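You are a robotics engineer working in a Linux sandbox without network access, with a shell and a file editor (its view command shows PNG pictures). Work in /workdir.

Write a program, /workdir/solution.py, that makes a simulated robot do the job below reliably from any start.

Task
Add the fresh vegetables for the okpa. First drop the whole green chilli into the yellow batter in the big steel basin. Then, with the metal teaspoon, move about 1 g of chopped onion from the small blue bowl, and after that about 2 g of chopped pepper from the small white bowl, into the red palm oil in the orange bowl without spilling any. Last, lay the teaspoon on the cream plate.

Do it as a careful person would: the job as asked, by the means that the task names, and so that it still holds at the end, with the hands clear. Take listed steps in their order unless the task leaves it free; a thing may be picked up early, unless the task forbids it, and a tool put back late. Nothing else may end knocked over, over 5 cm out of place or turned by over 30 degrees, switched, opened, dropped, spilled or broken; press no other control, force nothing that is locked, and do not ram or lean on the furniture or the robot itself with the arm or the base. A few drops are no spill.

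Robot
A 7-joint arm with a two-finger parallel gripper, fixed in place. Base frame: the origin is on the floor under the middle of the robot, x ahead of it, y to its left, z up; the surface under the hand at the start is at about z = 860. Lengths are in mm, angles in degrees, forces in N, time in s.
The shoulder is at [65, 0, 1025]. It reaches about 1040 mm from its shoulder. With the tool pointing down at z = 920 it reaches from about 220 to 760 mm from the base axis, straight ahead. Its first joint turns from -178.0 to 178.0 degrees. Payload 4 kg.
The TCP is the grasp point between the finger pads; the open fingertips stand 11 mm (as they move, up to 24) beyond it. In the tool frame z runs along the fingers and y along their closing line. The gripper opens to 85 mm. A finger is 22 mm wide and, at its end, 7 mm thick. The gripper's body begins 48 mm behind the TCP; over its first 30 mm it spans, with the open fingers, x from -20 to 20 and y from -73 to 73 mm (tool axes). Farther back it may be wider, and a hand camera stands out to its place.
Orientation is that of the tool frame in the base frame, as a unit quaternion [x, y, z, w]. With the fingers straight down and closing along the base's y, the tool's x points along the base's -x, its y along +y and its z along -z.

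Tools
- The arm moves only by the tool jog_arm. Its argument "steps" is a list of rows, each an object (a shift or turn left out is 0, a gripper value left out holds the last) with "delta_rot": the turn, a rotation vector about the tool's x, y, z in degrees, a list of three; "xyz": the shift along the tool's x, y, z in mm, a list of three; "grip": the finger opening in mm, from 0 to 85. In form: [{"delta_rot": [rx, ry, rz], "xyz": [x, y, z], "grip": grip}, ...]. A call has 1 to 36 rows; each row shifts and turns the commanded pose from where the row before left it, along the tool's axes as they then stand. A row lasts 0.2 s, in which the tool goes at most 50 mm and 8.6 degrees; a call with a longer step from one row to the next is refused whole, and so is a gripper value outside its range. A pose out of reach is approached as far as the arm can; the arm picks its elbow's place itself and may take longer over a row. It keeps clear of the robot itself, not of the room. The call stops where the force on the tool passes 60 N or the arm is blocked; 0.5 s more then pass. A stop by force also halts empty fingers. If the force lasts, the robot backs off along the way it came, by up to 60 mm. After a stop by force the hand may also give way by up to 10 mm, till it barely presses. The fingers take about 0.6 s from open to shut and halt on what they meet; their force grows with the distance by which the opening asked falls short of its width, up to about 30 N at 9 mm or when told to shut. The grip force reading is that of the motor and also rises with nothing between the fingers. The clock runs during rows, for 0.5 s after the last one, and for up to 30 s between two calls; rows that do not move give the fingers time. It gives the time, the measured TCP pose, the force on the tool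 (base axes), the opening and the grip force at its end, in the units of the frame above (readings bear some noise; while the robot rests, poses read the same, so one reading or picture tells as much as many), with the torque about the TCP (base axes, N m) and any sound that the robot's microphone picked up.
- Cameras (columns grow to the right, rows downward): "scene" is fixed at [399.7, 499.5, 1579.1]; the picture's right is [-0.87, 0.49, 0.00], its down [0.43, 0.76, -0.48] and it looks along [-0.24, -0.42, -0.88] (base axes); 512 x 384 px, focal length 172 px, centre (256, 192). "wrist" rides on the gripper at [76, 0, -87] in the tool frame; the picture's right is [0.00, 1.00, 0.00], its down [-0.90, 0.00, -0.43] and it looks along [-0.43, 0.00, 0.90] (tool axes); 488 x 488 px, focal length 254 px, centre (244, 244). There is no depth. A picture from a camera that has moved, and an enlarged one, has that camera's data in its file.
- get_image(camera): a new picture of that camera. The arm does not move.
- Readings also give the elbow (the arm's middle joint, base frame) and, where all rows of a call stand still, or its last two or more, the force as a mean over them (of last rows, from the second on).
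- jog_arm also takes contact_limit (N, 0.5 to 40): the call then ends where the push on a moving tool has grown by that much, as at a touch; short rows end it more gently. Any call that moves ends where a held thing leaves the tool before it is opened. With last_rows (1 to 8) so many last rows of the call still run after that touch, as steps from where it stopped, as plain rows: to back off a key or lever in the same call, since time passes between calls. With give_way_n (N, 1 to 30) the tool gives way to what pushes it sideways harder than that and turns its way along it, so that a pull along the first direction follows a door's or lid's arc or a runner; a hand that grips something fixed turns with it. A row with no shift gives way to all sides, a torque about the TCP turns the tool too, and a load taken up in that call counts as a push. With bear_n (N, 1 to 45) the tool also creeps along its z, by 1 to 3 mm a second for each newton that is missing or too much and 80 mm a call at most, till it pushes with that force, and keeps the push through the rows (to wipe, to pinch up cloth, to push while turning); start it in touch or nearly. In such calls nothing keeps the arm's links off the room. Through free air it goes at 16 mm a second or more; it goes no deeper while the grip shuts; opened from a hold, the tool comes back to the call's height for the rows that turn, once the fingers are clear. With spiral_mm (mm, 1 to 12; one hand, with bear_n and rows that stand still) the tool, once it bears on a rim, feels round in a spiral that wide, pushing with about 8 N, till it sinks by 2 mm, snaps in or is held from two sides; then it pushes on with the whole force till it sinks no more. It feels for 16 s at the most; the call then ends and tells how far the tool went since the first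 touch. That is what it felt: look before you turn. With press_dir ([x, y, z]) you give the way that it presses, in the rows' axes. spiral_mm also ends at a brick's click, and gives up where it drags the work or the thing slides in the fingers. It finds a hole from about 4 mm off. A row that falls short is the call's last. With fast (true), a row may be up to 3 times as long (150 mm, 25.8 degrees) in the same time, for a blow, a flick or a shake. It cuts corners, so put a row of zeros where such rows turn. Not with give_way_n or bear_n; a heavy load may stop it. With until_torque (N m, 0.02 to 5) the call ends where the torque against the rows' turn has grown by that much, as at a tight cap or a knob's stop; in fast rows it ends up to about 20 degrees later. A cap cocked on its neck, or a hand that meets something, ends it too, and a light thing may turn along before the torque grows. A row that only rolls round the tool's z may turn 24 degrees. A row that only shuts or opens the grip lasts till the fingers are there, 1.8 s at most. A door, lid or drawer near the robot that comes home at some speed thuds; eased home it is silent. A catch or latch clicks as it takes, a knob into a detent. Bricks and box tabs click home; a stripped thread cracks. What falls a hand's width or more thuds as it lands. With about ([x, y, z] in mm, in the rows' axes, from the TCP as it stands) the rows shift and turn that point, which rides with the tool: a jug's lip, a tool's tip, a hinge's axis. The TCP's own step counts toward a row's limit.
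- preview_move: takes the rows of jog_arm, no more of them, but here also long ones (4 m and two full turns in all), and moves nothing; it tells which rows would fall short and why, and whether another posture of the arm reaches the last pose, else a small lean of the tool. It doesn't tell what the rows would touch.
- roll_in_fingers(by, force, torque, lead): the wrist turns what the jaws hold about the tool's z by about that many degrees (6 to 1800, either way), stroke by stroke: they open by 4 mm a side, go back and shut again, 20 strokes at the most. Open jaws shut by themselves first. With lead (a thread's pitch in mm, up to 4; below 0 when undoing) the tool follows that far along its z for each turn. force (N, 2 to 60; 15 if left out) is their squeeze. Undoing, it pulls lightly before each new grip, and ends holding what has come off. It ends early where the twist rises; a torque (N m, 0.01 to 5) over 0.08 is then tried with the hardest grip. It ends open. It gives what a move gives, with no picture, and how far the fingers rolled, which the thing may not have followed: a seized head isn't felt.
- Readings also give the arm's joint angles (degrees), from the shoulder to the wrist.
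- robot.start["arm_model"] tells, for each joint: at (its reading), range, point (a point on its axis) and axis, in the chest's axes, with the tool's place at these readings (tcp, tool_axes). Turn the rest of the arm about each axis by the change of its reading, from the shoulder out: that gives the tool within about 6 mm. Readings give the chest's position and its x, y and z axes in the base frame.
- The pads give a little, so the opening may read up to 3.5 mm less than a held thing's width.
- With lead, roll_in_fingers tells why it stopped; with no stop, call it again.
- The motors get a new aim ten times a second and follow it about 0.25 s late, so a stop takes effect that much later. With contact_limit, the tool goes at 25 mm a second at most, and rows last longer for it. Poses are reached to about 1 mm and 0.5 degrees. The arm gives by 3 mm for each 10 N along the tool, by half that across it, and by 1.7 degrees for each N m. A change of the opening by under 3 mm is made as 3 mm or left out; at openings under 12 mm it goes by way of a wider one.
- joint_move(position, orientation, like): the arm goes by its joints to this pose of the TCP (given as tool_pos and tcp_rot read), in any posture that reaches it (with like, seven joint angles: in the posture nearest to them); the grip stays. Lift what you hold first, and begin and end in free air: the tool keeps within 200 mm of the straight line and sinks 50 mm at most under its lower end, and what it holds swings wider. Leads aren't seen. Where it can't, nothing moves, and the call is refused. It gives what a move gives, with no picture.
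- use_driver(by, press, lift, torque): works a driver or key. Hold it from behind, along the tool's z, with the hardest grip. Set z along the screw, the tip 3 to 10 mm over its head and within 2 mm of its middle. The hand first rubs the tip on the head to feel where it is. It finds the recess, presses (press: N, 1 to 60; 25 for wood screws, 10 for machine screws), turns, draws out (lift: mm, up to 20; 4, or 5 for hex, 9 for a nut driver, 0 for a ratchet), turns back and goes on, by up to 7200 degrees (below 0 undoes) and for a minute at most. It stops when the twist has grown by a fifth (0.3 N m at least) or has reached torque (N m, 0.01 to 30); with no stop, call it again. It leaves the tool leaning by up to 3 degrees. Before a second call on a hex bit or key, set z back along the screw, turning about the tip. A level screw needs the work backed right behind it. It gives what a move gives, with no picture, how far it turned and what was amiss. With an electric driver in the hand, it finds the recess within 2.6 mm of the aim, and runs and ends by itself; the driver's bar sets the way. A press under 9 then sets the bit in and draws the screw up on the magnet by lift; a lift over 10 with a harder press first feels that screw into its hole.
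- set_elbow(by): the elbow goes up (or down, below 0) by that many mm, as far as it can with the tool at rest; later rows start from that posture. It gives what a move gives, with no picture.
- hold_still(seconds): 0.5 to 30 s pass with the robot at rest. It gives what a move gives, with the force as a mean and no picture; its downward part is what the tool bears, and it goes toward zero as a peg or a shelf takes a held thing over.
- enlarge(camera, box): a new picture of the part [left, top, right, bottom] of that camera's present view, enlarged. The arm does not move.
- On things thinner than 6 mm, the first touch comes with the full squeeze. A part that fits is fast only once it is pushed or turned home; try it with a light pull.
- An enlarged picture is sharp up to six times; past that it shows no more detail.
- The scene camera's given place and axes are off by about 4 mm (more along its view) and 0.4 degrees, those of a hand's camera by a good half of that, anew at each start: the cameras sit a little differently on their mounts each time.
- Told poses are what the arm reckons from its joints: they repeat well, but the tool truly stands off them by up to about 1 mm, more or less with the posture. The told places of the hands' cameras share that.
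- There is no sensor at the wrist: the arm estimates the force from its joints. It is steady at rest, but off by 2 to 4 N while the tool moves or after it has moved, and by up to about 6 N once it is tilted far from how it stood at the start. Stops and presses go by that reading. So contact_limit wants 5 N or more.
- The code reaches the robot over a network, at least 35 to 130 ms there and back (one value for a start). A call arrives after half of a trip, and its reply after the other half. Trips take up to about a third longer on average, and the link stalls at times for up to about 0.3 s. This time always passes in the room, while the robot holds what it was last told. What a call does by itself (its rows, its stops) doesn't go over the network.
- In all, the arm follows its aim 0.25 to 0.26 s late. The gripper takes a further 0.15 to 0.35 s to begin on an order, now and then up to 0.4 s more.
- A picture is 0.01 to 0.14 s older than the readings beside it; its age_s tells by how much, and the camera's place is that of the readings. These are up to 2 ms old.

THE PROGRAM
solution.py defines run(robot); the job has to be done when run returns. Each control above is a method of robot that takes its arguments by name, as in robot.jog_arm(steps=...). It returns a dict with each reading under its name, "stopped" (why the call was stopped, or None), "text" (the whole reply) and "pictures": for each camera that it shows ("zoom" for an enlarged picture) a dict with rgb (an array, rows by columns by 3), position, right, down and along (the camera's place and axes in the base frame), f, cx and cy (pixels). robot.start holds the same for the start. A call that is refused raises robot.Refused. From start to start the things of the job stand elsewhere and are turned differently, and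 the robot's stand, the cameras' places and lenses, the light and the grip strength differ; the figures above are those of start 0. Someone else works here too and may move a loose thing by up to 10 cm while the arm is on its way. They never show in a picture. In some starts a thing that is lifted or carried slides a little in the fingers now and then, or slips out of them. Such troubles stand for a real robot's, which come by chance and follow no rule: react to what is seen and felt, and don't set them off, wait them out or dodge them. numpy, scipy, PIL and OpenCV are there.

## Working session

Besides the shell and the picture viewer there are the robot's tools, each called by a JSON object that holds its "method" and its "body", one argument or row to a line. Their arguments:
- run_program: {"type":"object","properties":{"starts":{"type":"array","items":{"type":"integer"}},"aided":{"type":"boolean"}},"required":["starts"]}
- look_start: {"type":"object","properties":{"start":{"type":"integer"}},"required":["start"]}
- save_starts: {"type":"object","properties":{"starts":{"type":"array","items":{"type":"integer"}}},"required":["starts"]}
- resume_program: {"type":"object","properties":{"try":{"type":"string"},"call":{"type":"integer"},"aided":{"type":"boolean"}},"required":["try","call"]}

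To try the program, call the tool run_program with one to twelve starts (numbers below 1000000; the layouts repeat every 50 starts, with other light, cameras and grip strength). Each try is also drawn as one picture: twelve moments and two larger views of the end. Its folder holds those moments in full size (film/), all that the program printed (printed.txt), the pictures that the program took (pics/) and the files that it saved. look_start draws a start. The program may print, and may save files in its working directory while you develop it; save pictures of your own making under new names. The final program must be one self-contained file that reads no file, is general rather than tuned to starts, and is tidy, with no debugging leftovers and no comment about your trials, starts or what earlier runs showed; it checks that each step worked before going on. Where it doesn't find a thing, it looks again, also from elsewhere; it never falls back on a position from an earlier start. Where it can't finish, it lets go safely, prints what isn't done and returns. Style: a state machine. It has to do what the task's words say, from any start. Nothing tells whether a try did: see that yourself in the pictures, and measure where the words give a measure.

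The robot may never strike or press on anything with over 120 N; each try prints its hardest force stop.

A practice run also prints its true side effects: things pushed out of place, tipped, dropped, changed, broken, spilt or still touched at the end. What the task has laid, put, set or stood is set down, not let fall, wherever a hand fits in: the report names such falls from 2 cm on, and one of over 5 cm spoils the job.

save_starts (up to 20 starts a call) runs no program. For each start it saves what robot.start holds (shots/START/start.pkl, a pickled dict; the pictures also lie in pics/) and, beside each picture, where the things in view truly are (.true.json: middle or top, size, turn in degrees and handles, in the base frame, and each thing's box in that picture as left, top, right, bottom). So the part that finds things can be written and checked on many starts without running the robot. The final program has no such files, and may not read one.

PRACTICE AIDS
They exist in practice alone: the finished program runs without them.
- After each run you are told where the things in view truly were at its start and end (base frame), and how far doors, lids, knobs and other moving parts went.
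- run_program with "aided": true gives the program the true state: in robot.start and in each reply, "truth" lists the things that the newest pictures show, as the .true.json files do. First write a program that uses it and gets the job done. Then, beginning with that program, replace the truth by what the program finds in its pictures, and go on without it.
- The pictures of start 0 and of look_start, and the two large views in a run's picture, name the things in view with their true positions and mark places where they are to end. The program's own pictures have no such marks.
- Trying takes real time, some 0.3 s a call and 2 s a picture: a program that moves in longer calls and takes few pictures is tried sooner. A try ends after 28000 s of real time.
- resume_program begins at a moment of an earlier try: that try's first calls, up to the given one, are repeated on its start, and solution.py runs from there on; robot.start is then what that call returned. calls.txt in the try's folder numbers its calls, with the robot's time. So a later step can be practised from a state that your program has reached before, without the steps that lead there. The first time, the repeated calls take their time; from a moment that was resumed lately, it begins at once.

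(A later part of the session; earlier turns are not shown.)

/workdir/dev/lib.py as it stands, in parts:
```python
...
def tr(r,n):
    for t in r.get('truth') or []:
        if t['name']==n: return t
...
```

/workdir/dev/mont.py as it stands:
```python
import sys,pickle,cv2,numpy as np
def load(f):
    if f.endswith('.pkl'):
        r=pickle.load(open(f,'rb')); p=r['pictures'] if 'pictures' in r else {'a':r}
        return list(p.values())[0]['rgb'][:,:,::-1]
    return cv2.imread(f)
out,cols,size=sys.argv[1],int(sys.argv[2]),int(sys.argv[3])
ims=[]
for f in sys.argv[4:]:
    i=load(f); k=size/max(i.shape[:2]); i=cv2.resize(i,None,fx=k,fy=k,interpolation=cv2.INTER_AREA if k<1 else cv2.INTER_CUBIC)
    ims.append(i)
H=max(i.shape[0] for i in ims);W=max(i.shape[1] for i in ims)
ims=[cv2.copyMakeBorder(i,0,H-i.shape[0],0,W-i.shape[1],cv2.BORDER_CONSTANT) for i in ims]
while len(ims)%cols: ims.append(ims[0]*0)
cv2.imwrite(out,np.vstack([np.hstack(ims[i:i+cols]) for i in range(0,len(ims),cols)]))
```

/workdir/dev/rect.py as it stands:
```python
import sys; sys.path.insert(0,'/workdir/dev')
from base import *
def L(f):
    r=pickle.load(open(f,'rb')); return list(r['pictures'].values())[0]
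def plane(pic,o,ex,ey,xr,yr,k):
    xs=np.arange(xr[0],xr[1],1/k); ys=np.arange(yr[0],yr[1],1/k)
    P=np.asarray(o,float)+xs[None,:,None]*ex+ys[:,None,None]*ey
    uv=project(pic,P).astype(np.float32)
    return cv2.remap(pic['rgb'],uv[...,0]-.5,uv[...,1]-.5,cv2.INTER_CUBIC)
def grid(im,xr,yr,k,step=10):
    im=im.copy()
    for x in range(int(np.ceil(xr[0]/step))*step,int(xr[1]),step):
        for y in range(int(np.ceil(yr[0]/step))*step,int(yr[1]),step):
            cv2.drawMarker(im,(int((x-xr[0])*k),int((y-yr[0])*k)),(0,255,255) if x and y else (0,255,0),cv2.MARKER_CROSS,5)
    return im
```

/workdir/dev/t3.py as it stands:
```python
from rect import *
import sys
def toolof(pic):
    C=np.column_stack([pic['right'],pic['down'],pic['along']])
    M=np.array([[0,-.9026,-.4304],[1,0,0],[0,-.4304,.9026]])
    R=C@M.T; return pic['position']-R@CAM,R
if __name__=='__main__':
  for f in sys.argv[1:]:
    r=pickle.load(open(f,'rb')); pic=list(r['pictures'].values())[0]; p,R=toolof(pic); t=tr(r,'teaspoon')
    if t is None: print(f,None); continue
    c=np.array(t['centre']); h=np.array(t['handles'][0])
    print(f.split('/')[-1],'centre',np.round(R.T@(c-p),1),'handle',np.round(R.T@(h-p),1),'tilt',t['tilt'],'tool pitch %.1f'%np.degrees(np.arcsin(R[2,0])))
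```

View /workdir/dev/m.png

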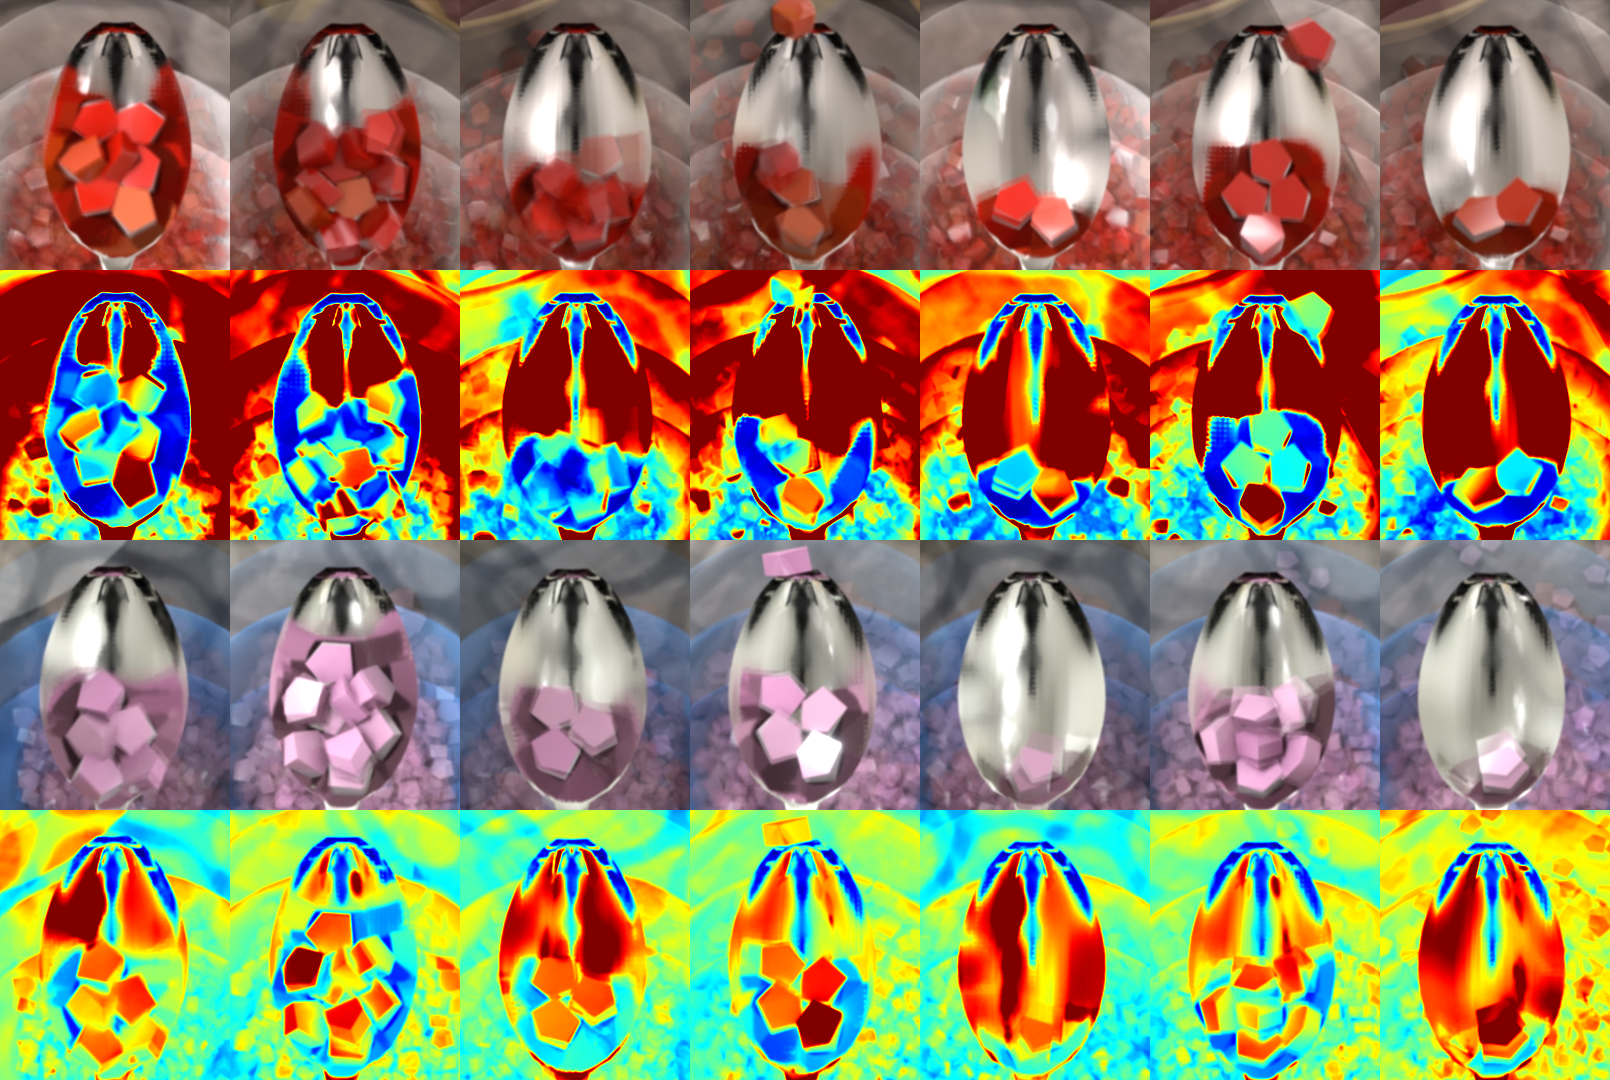

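```bash
cd /workdir; ls runs/014_start4/pics runs/013_start0/pics | head -60 | tr '\n' ' '; cat runs/014_start4/pics/$(ls runs/014_start4/pics | grep json | sed -n 4p); echo; cat runs/014_start4/printed.txt | head -40; python dev/mont.py dev/m.png 4 420 $(ls runs/014_start4/pics/*wrist.png | tail -8)
```

```text
runs/013_start0/pics: 000_scene.json 000_scene.png 000_wrist.json 000_wrist.png 004_wrist.json 004_wrist.png 011_wrist.json 011_wrist.png 013_wrist.json 013_wrist.png 020_wrist.json 020_wrist.png 022_wrist.json 022_wrist.png 028_wrist.json 028_wrist.png 031_wrist.json 031_wrist.png 037_wrist.json 037_wrist.png 040_wrist.json 040_wrist.png 046_wrist.json 046_wrist.png 049_wrist.json 049_wrist.png 055_wrist.json 055_wrist.png 058_wrist.json 058_wrist.png 064_wrist.json 064_wrist.png 067_wrist.json 067_wrist.png 073_wrist.json 073_wrist.png  runs/014_start4/pics: 000_scene.json 000_scene.png 000_wrist.json 000_wrist.png 004_wrist.json 004_wrist.png 011_wrist.json 011_wrist.png 013_wrist.json 013_wrist.png 020_wrist.json 020_wrist.png 022_wrist.json 022_wrist.png 029_wrist.json 029_wrist.png 031_wrist.json 031_wrist.png 038_wrist.json 038_wrist.png 040_wrist.json {"position": [399.9, 120.2, 1082.6], "right": [-0.6554, -0.7553, -0.0054], "down": [-0.7216, 0.6242, 0.2993], "along": [-0.2227, 0.2001, -0.9542], "f": 253.6, "cx": 244.0, "cy": 244.0, "age_s": 0.101}
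closed 860.7069038212908 [-3.1, -0.7, -0.3] 40.6
15s:-10,18 16s:-9,18 25s:-10,17,0 28s:-9,18 36s:-10,17,1 39s:-10,17 48s:-10,16,5 51s:-10,15 59s:-10,16,5 62s:-11,16 71s:-10,16,5 74s:-10,15 82s:-11,16,8 85s:-10,9 94s:-10,10,11 
```

View /workdir/dev/m.png

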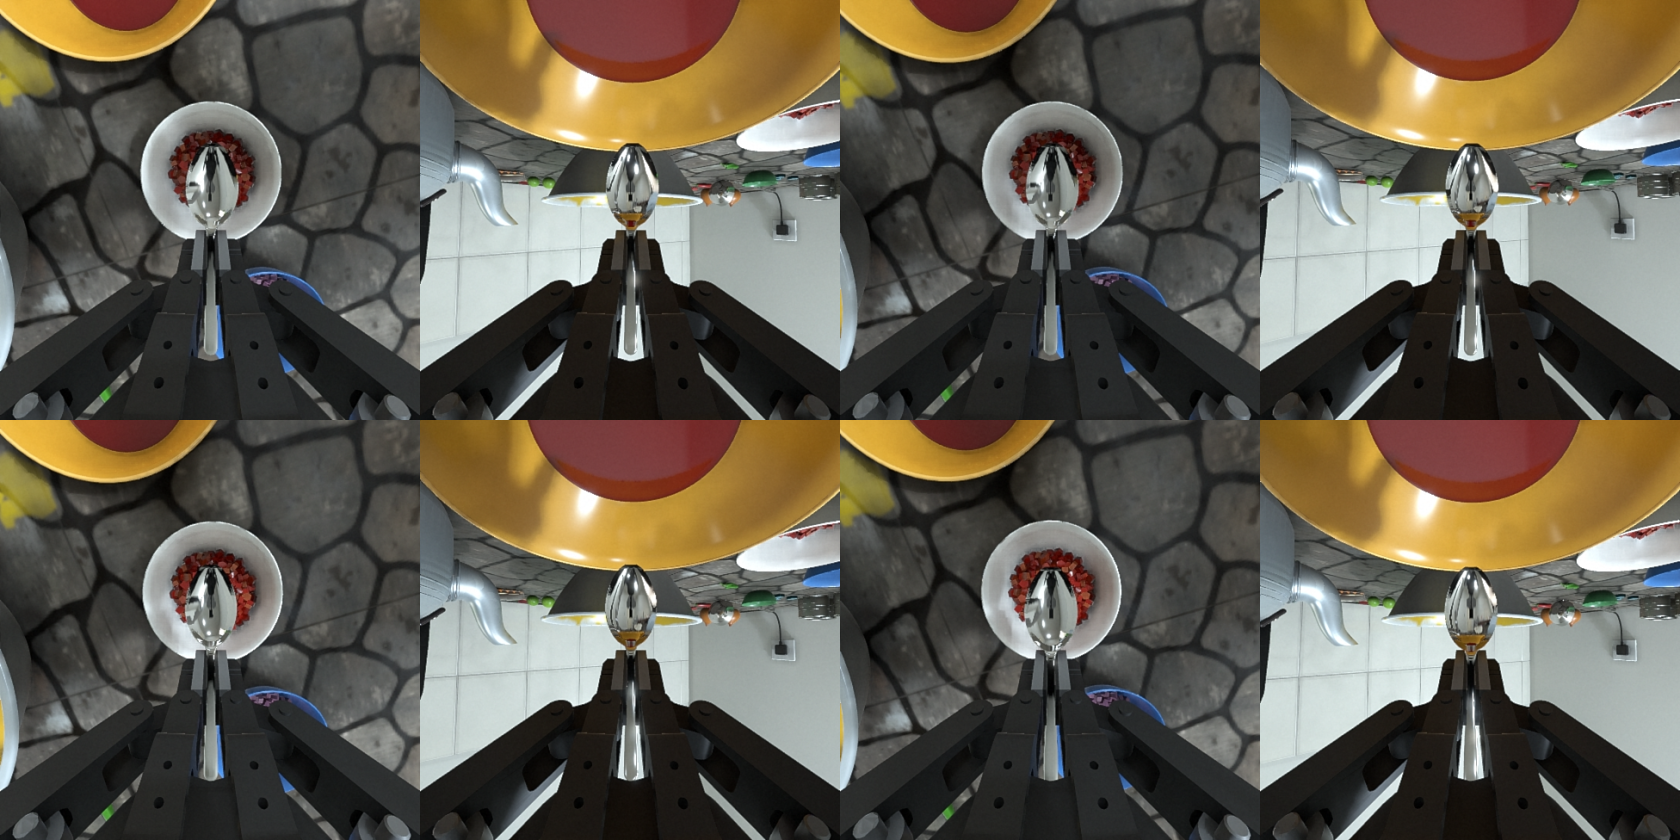

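```bash
cd /workdir; python dev/mont.py dev/m.png 4 450 $(for i in 1 2 5 8 12 15 17 21 24 27 30 33; do echo shots/$i/pics/000_scene.png; done); python - <<'E'
import json,pickle,numpy as np
S={}
for i in range(35):
    T=json.load(open(f'shots/{i}/pics/000_scene.true.json'))['things']; st=pickle.load(open(f'shots/{i}/start.pkl','rb'))
    for t in T: S.setdefault(t['name'],set()).add(tuple(t['size']))
    sh=np.array([60,0]); o=''
    for n in ('chilli pepper','teaspoon','steel basin','blue bowl','white bowl','orange bowl','cream plate'):
        t=[x for x in T if x['name']==n]
        if t: d=np.array(t[0]['centre'][:2])-sh; o+=' %4d@%4d'%(np.hypot(*d),np.degrees(np.arctan2(d[1],d[0])))
        else: o+='     -    '
    d=np.array(st['tool_pos'][:2])-sh
    print('%2d'%i,o,' tool %4d@%4d z%d'%(np.hypot(*d),np.degrees(np.arctan2(d[1],d[0])),st['tool_pos'][2]),int(st['joint angles'][6]),int(st['pictures']['wrist']['f']))
print(S)
E
```

```text
 0   637@  69  323@  34  784@  38  495@  55  520@  38  564@  19  629@  -9  tool  367@  86 z1150 93 253
 1   482@  37  314@ -12  746@  -3  506@  17  490@  -3  501@ -28  554@ -57  tool  358@  -3 z1151 148 253
 2   470@  59  338@  14  857@  48  646@  78  517@  44  544@  23  619@  -3  tool  324@  33 z1180 146 253
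 3   441@  56  455@   1  784@  38  569@  69  462@  38  564@  19  626@ -10  tool  316@  -9 z1194 -169 253
 4   715@  57  332@  30  784@  38  489@  55  494@  37  564@  19  640@  -9  tool  316@   9 z1150 146 253
 5   736@  74  355@  41  836@  51  447@  74  535@  50  576@  30  591@   0  tool  347@  65 z1151 115 253
 6   688@  57  310@  61  784@  38  577@  70  480@  38  564@  19  643@  -7  tool  318@  17 z1209 143 253
 7   660@  66  325@  48  833@  39  487@  59  536@  38  513@  13  678@  -1  tool  316@  -9 z1150 -134 253
 8   537@  79  338@  58  837@  51  519@  64  474@  42  544@  23  601@  -3  tool  384@  24 z1151 150 253
 9   649@  72  390@  49  779@  46  394@  77  545@  60  528@  28  584@  -1  tool  319@  19 z1150 128 253
10   642@  78  362@  45  830@  42  580@  62  553@  42  591@  25  595@   0  tool  321@  27 z1150 152 253
11   701@  78  347@  30  883@  45  365@  59  538@  51  591@  25  603@  -2  tool  345@  63 z1151 116 253
12   656@  83  363@  65  873@  52  577@  64  519@  49  528@  28  535@  -3  tool  371@   0 z1151 148 253
13   523@  27  313@ -42  810@  -1  276@  -1  466@ -14  526@ -33  640@ -59  tool  333@ -47 z1201 -130 253
14   642@  59  352@  65  879@  52  599@  73  467@  52  528@  28  507@  -6  tool  381@  98 z1151 81 253
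15   608@  44  321@  56  852@  49  584@  74  493@  52  544@  23  583@   0  tool  409@  36 z1151 143 253
16   682@  70  343@  24  889@  48  398@  64  585@  53  591@  25  622@  -2  tool  340@  57 z1151 123 253
17   518@ -24  434@ -86  887@ -43  299@ -48  487@ -54  581@ -74  623@ -94  tool  319@ -21 z1176 -158 253
18   721@  80  342@  16  848@  52  367@  70  297@  45  528@  28  531@  -4  tool  363@  81 z1151 98 253
19   648@  55  351@  54  859@  47  591@  72  440@  43  544@  23  589@  -4  tool  404@  25 z1178 149 253
20   667@  75  362@  50  855@  49  557@  63  517@  44  544@  23  603@   0  tool  410@  36 z1180 142 253
21      -      295@   8  778@  -4  503@  32  428@  -6  501@ -28  558@ -60  tool  319@ -20 z1151 -158 253
22   761@  63  367@  54  830@  45  495@  70  531@  49  576@  30  586@  -4  tool  372@  90 z1173 90 253
23   697@  69  322@  46  874@  50  580@  70  456@  50  528@  28  546@  -6  tool  324@  33 z1150 146 253
24   553@  65  387@   2  879@  51  327@  66  552@  47  544@  23  552@  -8  tool  317@  -9 z1201 -169 253
25   647@  78  358@  48  779@  46  422@  72  545@  65  348@  25  510@  -2  tool  355@  74 z1188 106 253
26   490@  34  245@ -16  751@   0  309@  18  473@  -6  501@ -28  579@ -58  tool  335@ -51 z1150 -127 253
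27   764@  68  330@  53  845@  47  613@  75  524@  50  528@  28  529@  -7  tool  371@  90 z1188 90 253
28   612@  72  373@  28  881@  45  462@  66  533@  43  591@  25  604@  -4  tool  404@  21 z1176 149 253
29   639@  55  389@  39  870@  46  672@  72  518@  43  591@  25  635@  -4  tool  321@  26 z1268 151 253
30   488@  30  268@  -5  748@   2  228@  16  437@  -5  457@ -31  563@ -65  tool  398@  37 z1210 142 253
31   688@  10  322@ -26  737@  -6  505@  22  459@  -3  526@ -33  599@ -64  tool  344@ -62 z1151 -117 253
32   648@  81  314@  57  855@  50  529@  67  490@  50  528@  28  557@   0  tool  358@  77 z1151 102 253
33   555@  59  369@  10  784@  38  371@  41  523@  44  564@  19  645@  -5  tool  353@  72 z1185 108 253
34   738@  63  303@  59  857@  46  598@  67  577@  45  544@  23  618@  -4  tool  410@  36 z1151 142 253
{'chilli pepper': {(75.0, 15.0, 16.0)}, 'steel basin': {(302.0, 302.0, 100.0)}, 'teaspoon': {(140.0, 29.0, 14.0)}, 'blue bowl': {(116.0, 116.0, 49.0)}, 'orange bowl': {(188.0, 188.0, 67.0)}, 'white bowl': {(116.0, 116.0, 49.0)}, 'cream plate': {(202.0, 202.0, 38.0)}, 'wooden stirring stick': {(400.0, 48.0, 13.0)}, 'small green bowl': {(84.0, 84.0, 35.0)}, 'okpa tin': {(73.0, 73.0, 62.0)}}
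```

View /workdir/dev/m.png

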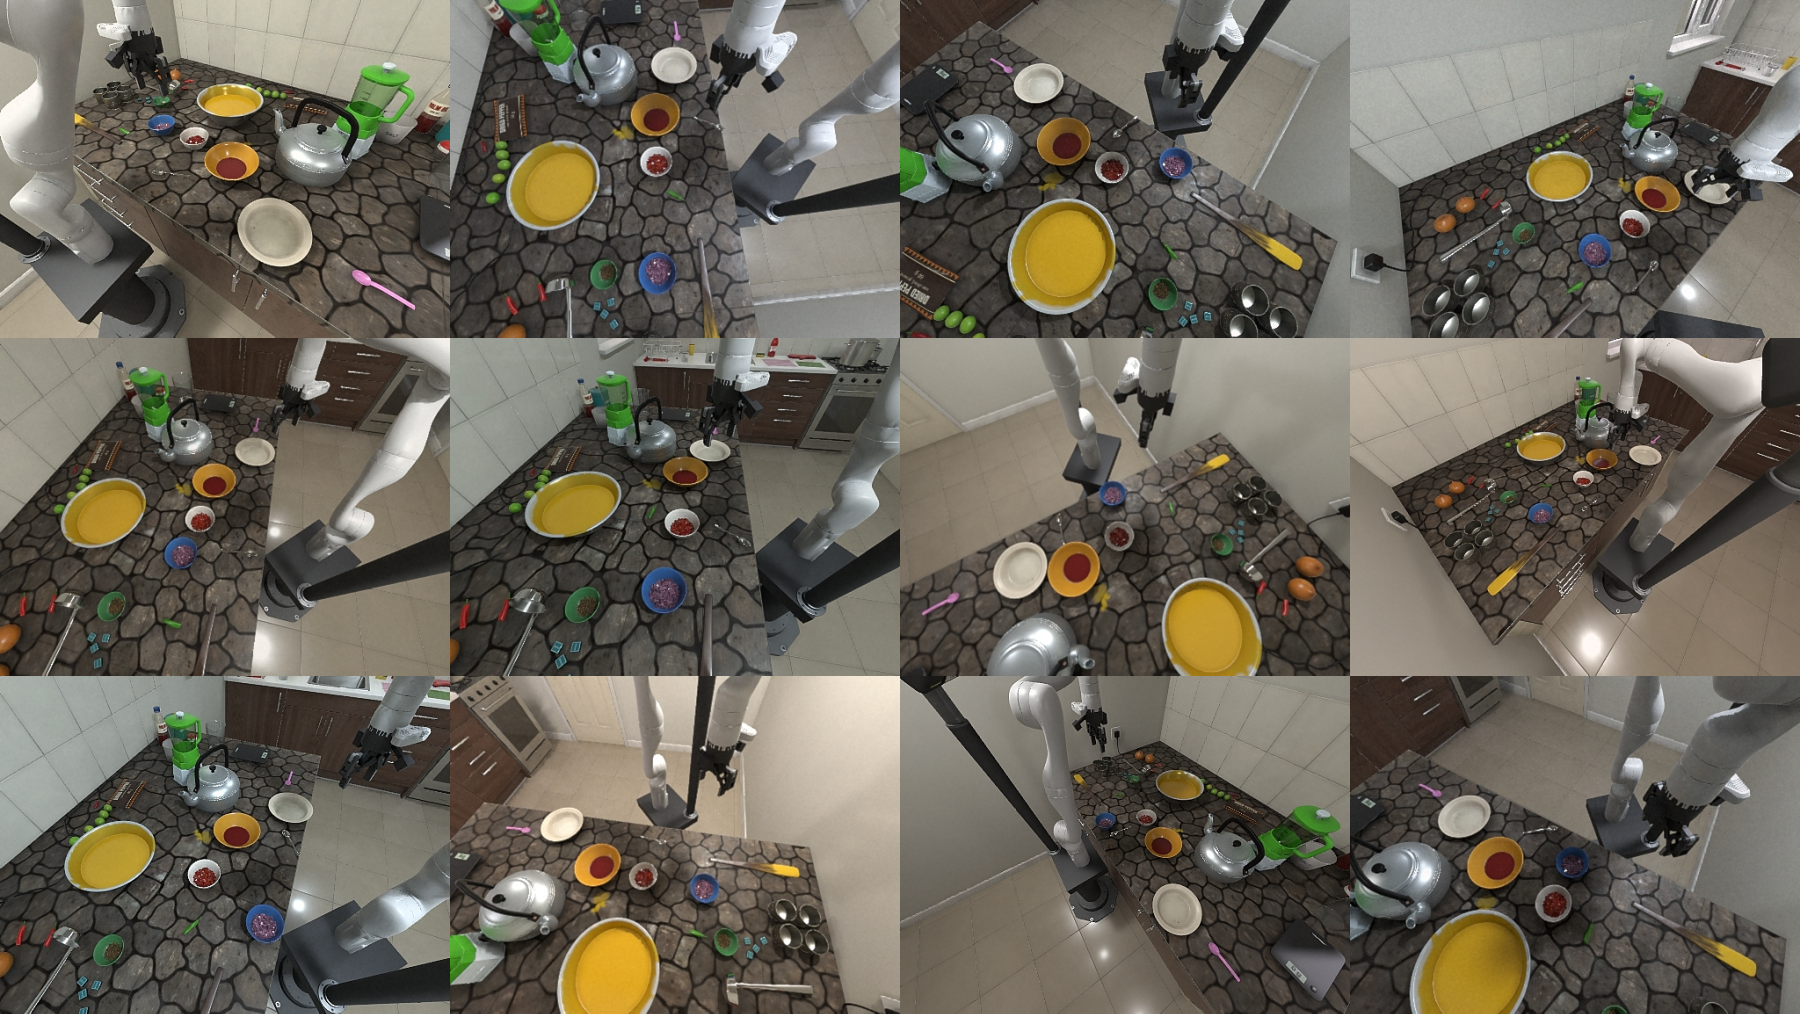

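```bash
cd /workdir; cat > dev/t7.py <<'E'
from t3 import *
ims=[]
for f in ['018_start2','018_start3','017_start7','017_start9']:
    r=pickle.load(open(f'runs/{f}/empty.pkl','rb')); pic=r['pictures']['zoom']; p,R=toolof(pic)
    t=tr(r,'teaspoon'); c=np.array(t['centre']); h=uv(t['yaw']); print(c,t['yaw'],t['tilt'])
    ex=h-Z*(5.5/42); o=c+Z*(12-7+28*5.5/42)
    im=plane(pic,o,ex,np.cross(h,Z),(10,80),(-20,20),12); ims.append(grid(np.clip(im*1.5,0,255).astype(np.uint8),(10,80),(-20,20),12,5)[...,::-1])
cv2.imwrite('dev/m.png',np.vstack([np.hstack(ims[:2]),np.hstack(ims[2:])]))
E
python dev/t7.py; ls runs/004_start0/*.pkl runs/005_start0/*.pkl | tr '\n' ' '
```

```text
[387.  86. 967.] -168.0 0
[516.   8. 967.] -126.0 0
[327. 246. 967.] 139.0 9
[313. 297. 967.] -28.0 0
runs/004_start0/blue.pkl runs/004_start0/blue_z.pkl runs/004_start0/chilli.pkl runs/004_start0/cream.pkl runs/004_start0/orange.pkl runs/004_start0/steel.pkl runs/004_start0/teaspoon.pkl runs/004_start0/teaspoon_z.pkl runs/004_start0/white.pkl runs/004_start0/white_z.pkl runs/005_start0/hand0.pkl runs/005_start0/hand1.pkl runs/005_start0/hand2.pkl runs/005_start0/hand3.pkl runs/005_start0/side.pkl runs/005_start0/side_z.pkl runs/005_start0/top.pkl runs/005_start0/top_z.pkl runs/005_start0/wside.pkl runs/005_start0/wside_z.pkl runs/005_start0/wtop.pkl runs/005_start0/wtop_z.pkl 
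```

View /workdir/dev/m.png

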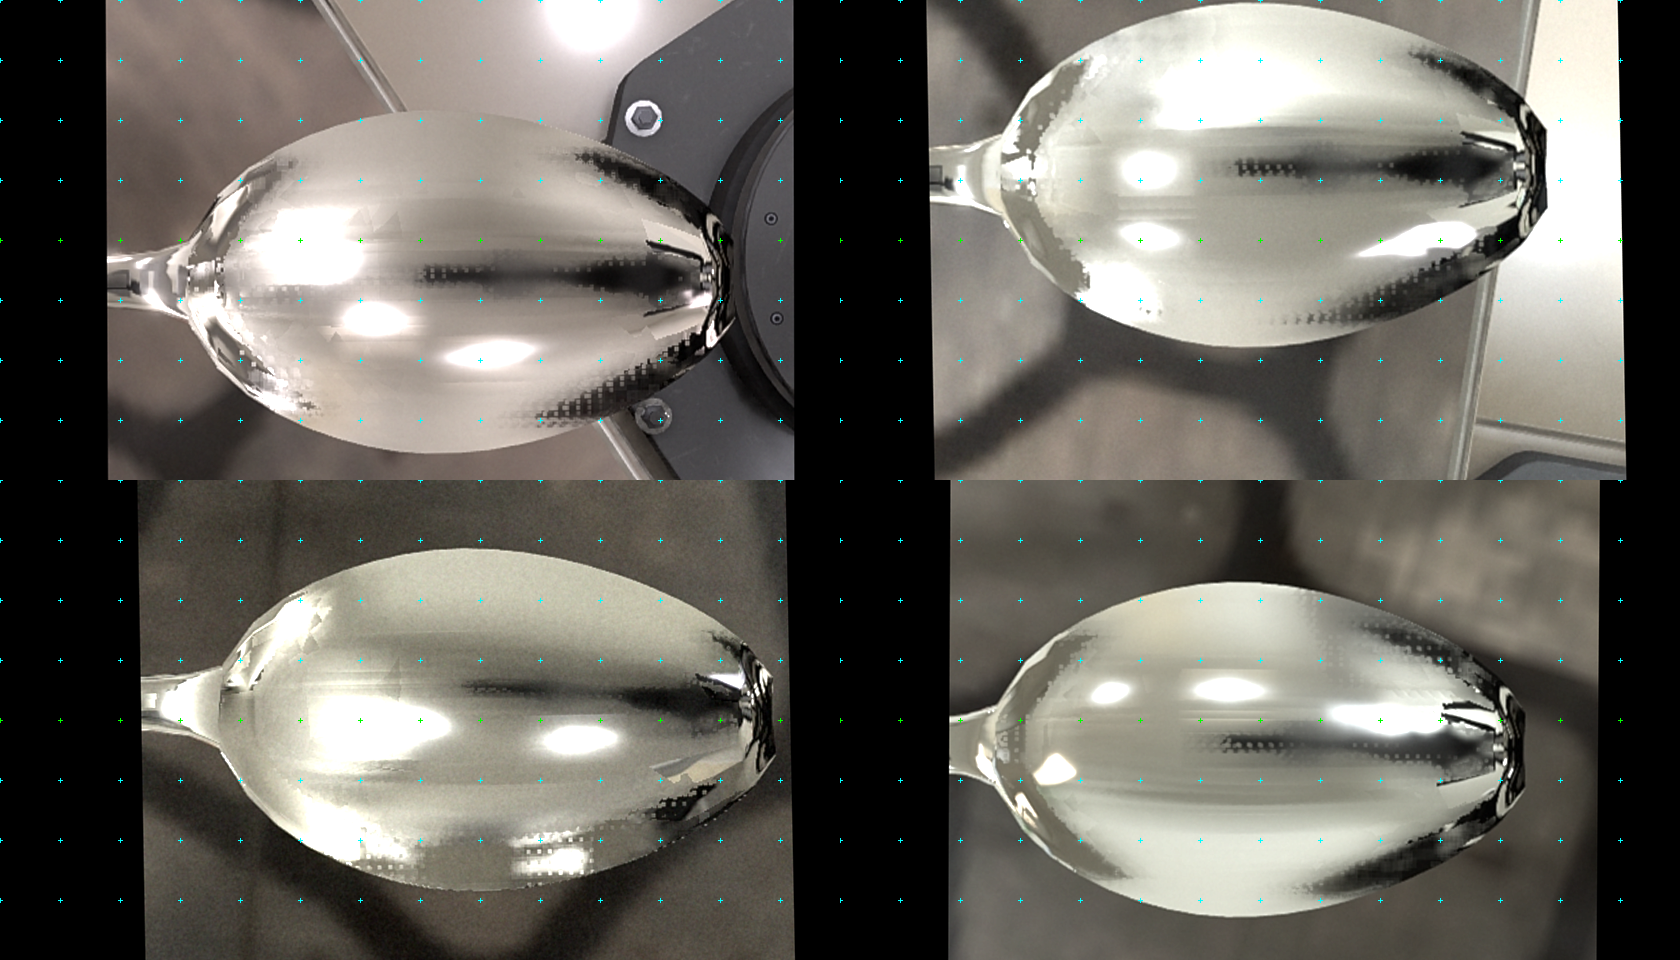

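```bash
cd /workdir; cat > dev/t8.py <<'E'
from t3 import *
from scipy.optimize import minimize
from scipy.ndimage import map_coordinates,gaussian_filter
U=np.array([24.2,26,28,31,34,38,42,46,50,54,58,62,65,68,69.8]); W=np.array([4,6.5,8.6,10.9,12.4,13.7,14.2,14.2,13.7,12.6,11,8.8,7,4.8,3])
res=[]
for f,(x0,y0) in zip(['018_start3','017_start7','017_start9'],[(-1.1,-5.5),(4.5,0),(-2.9,2.4)]):
    r=pickle.load(open(f'runs/{f}/empty.pkl','rb')); pic=r['pictures']['zoom']
    t=tr(r,'teaspoon'); c=np.array(t['centre']); h=uv(t['yaw'])
    ex=h-Z*(5.5/42); o=c+Z*(12-7+28*5.5/42)
    im=plane(pic,o,ex,np.cross(h,Z),(10,80),(-25,25),12).astype(float)
    g=np.sqrt(sum(gaussian_filter(np.sqrt(im),(1.2,1.2,0),order=od)**2 for od in ((1,0,0),(0,1,0))).sum(-1)); g=g/(g+.15)
    def sc(q,gg,u,w,s): return map_coordinates(gg,[(s*w*q[3]+q[1]+q[2]*(u-46)+25)*12,((u-46)*q[3]+46+q[0]-10)*12],order=1)
    u=np.arange(25,69.5,.5); w=np.interp(u,U,W); q=np.array([x0,y0,0,1.])
    for sg in (5,2):
        gg=gaussian_filter(g,sg); q=minimize(lambda q:-(sc(q,gg,u,w,1).sum()+sc(q,gg,u,w,-1).sum()),q,method='Nelder-Mead',options=dict(initial_simplex=q+np.vstack([np.zeros(4),np.diag([.5,.5,.01,.01])]))).x
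    d=np.arange(-.7,.7,.03); out=[]
    for s in (1,-1): out.append([ww+d[np.argmax(sc(q,g,uu,ww+d,s))] for uu,ww in zip(U,W)])
    print(q.round(3)); print(np.round(out,2)); res+=out
    uu=np.arange(68.5,71.5,.05); print('tip',uu[np.argmax([sc(q,g,x+0*d,d*3,1).sum() for x in uu])])
print(np.median(res,0).round(1))
r=pickle.load(open('runs/004_start0/teaspoon_z.pkl','rb')); pic=r['pictures']['zoom']; t=tr(r,'teaspoon'); c=np.array(t['centre']); h=uv(t['yaw'])
a=grid(plane(pic,c,h,np.cross(h,Z),(-80,80),(-20,20),10),(-80,80),(-20,20),10,5)
r=pickle.load(open('runs/005_start0/top_z.pkl','rb')); pic=r['pictures']['zoom']; print(pic['position'],pic['f'],c)
b=grid(plane(pic,c,h,np.cross(h,Z),(-80,80),(-20,20),10),(-80,80),(-20,20),10,5)
cv2.imwrite('dev/m.png',np.vstack([a,b])[...,::-1])
E
python dev/t8.py
```

```text
Traceback (most recent call last):
  File "/workdir/dev/t8.py", line 17, in <module>
    for s in (1,-1): out.append([ww+d[np.argmax(sc(q,g,uu,ww+d,s))] for uu,ww in zip(U,W)])
                                                ~~^^^^^^^^^^^^^^^
  File "/workdir/dev/t8.py", line 12, in sc
    def sc(q,gg,u,w,s): return map_coordinates(gg,[(s*w*q[3]+q[1]+q[2]*(u-46)+25)*12,((u-46)*q[3]+46+q[0]-10)*12],order=1)
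                               ~~~~~~~~~~~~~~~^^^^^^^^^^^^^^^^^^^^^^^^^^^^^^^^^^^^^^^^^^^^^^^^^^^^^^^^^^^^^^^^^^^^^^^^^^^^
ValueError: setting an array element with a sequence. The requested array has an inhomogeneous shape after 1 dimensions. The detected shape was (2,) + inhomogeneous part.
```

View /workdir/dev/m.png

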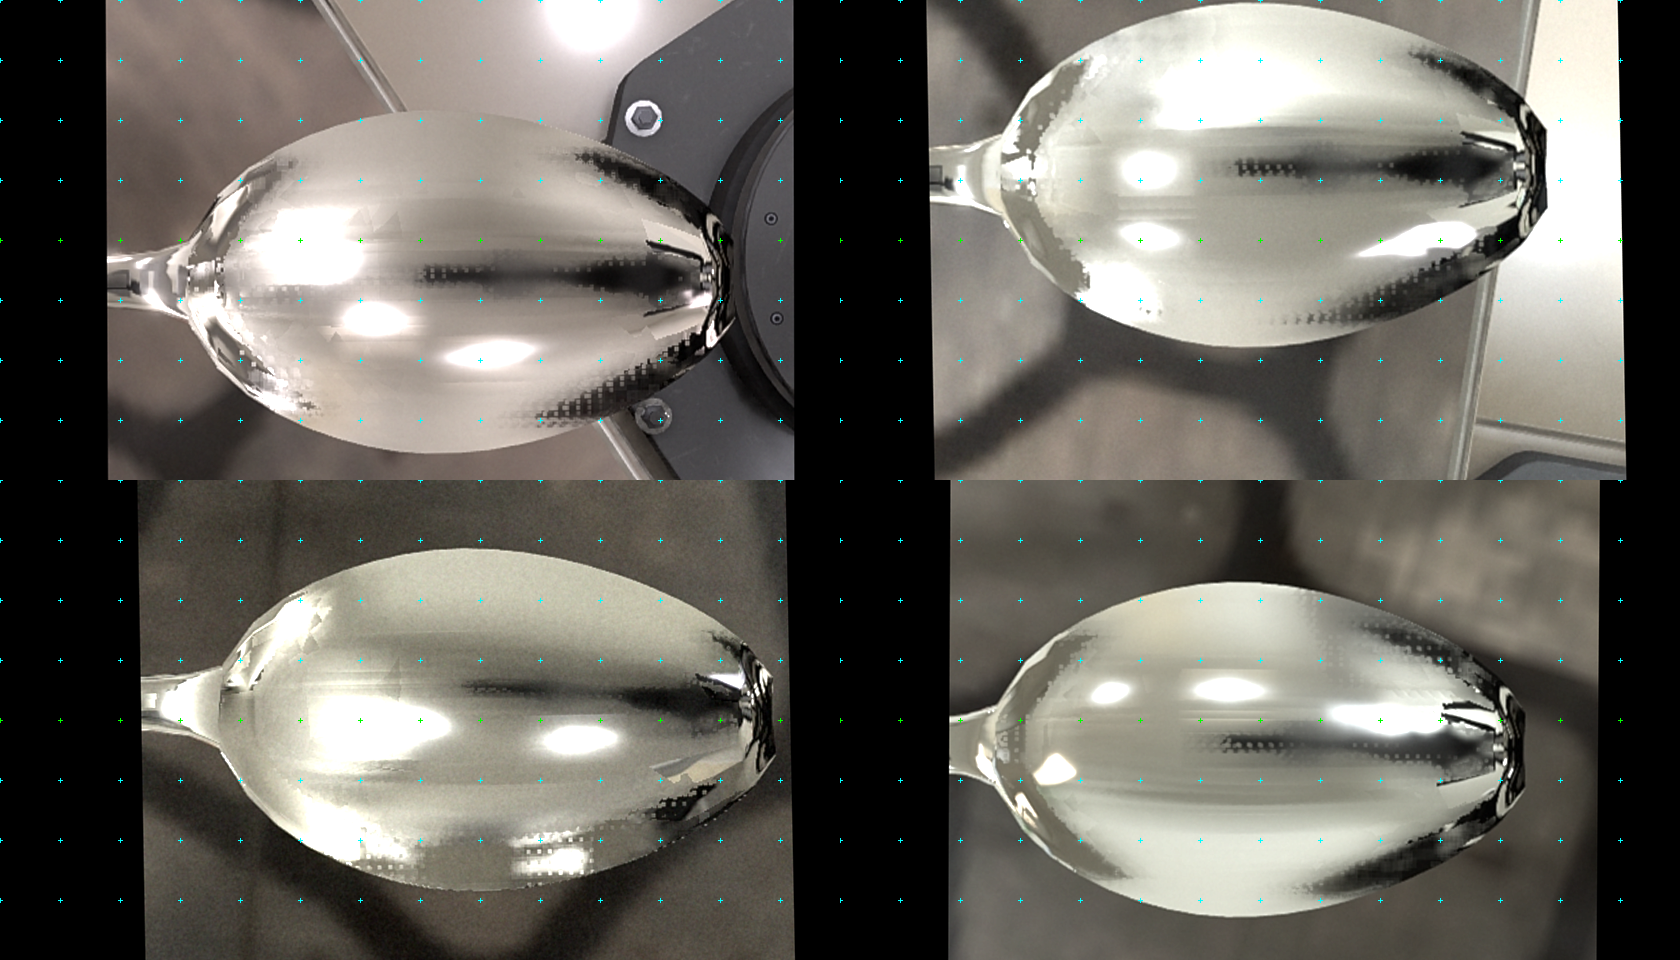

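```bash
cd /workdir; sed -i 's/sc(q,g,uu,ww+d,s)/sc(q,g,uu+0*d,ww+d,s)/' dev/t8.py; python dev/t8.py && echo OK
```

```text
[ 0.217 -5.48  -0.012  1.011]
[[ 3.51  6.43  8.53 11.01 12.3  13.54 14.1  14.16 13.63 12.26 11.14  9.15
   7.05  4.1   2.66]
 [ 4.68  6.61  9.19 11.07 12.36 13.54 14.16 14.1  13.57 12.62 11.26  8.49
   7.23  4.1   2.45]]
tip 68.5
[ 5.248 -0.076  0.012  1.008]
[[ 4.47  7.09  8.98 10.92 12.3  13.57 14.16 14.16 13.66 12.62 11.26  8.1
   7.2   4.43  2.36]
 [ 3.96  7.03  8.47 11.16 12.36 13.48 14.01 14.07 13.63 12.74 11.47  9.48
   6.78  4.49  2.87]]
tip 70.39999999999989
[-1.065  2.426  0.006  0.98 ]
[[ 4.29  7.09  9.04 10.95 12.33 13.57 14.22 14.19 13.66 12.71 11.17  8.73
   7.11  4.13  3.35]
 [ 4.56  7.18  9.01 10.98 12.27 13.51 14.19 14.22 13.72 12.71 10.36  8.55
   6.93  4.31  3.68]]
tip 68.5
[ 4.4  7.1  9.  11.  12.3 13.5 14.2 14.2 13.6 12.7 11.2  8.6  7.1  4.2
  2.8]
[ 329.2  183.5 1066. ] 589.2 [327. 182. 867.]
OK
```

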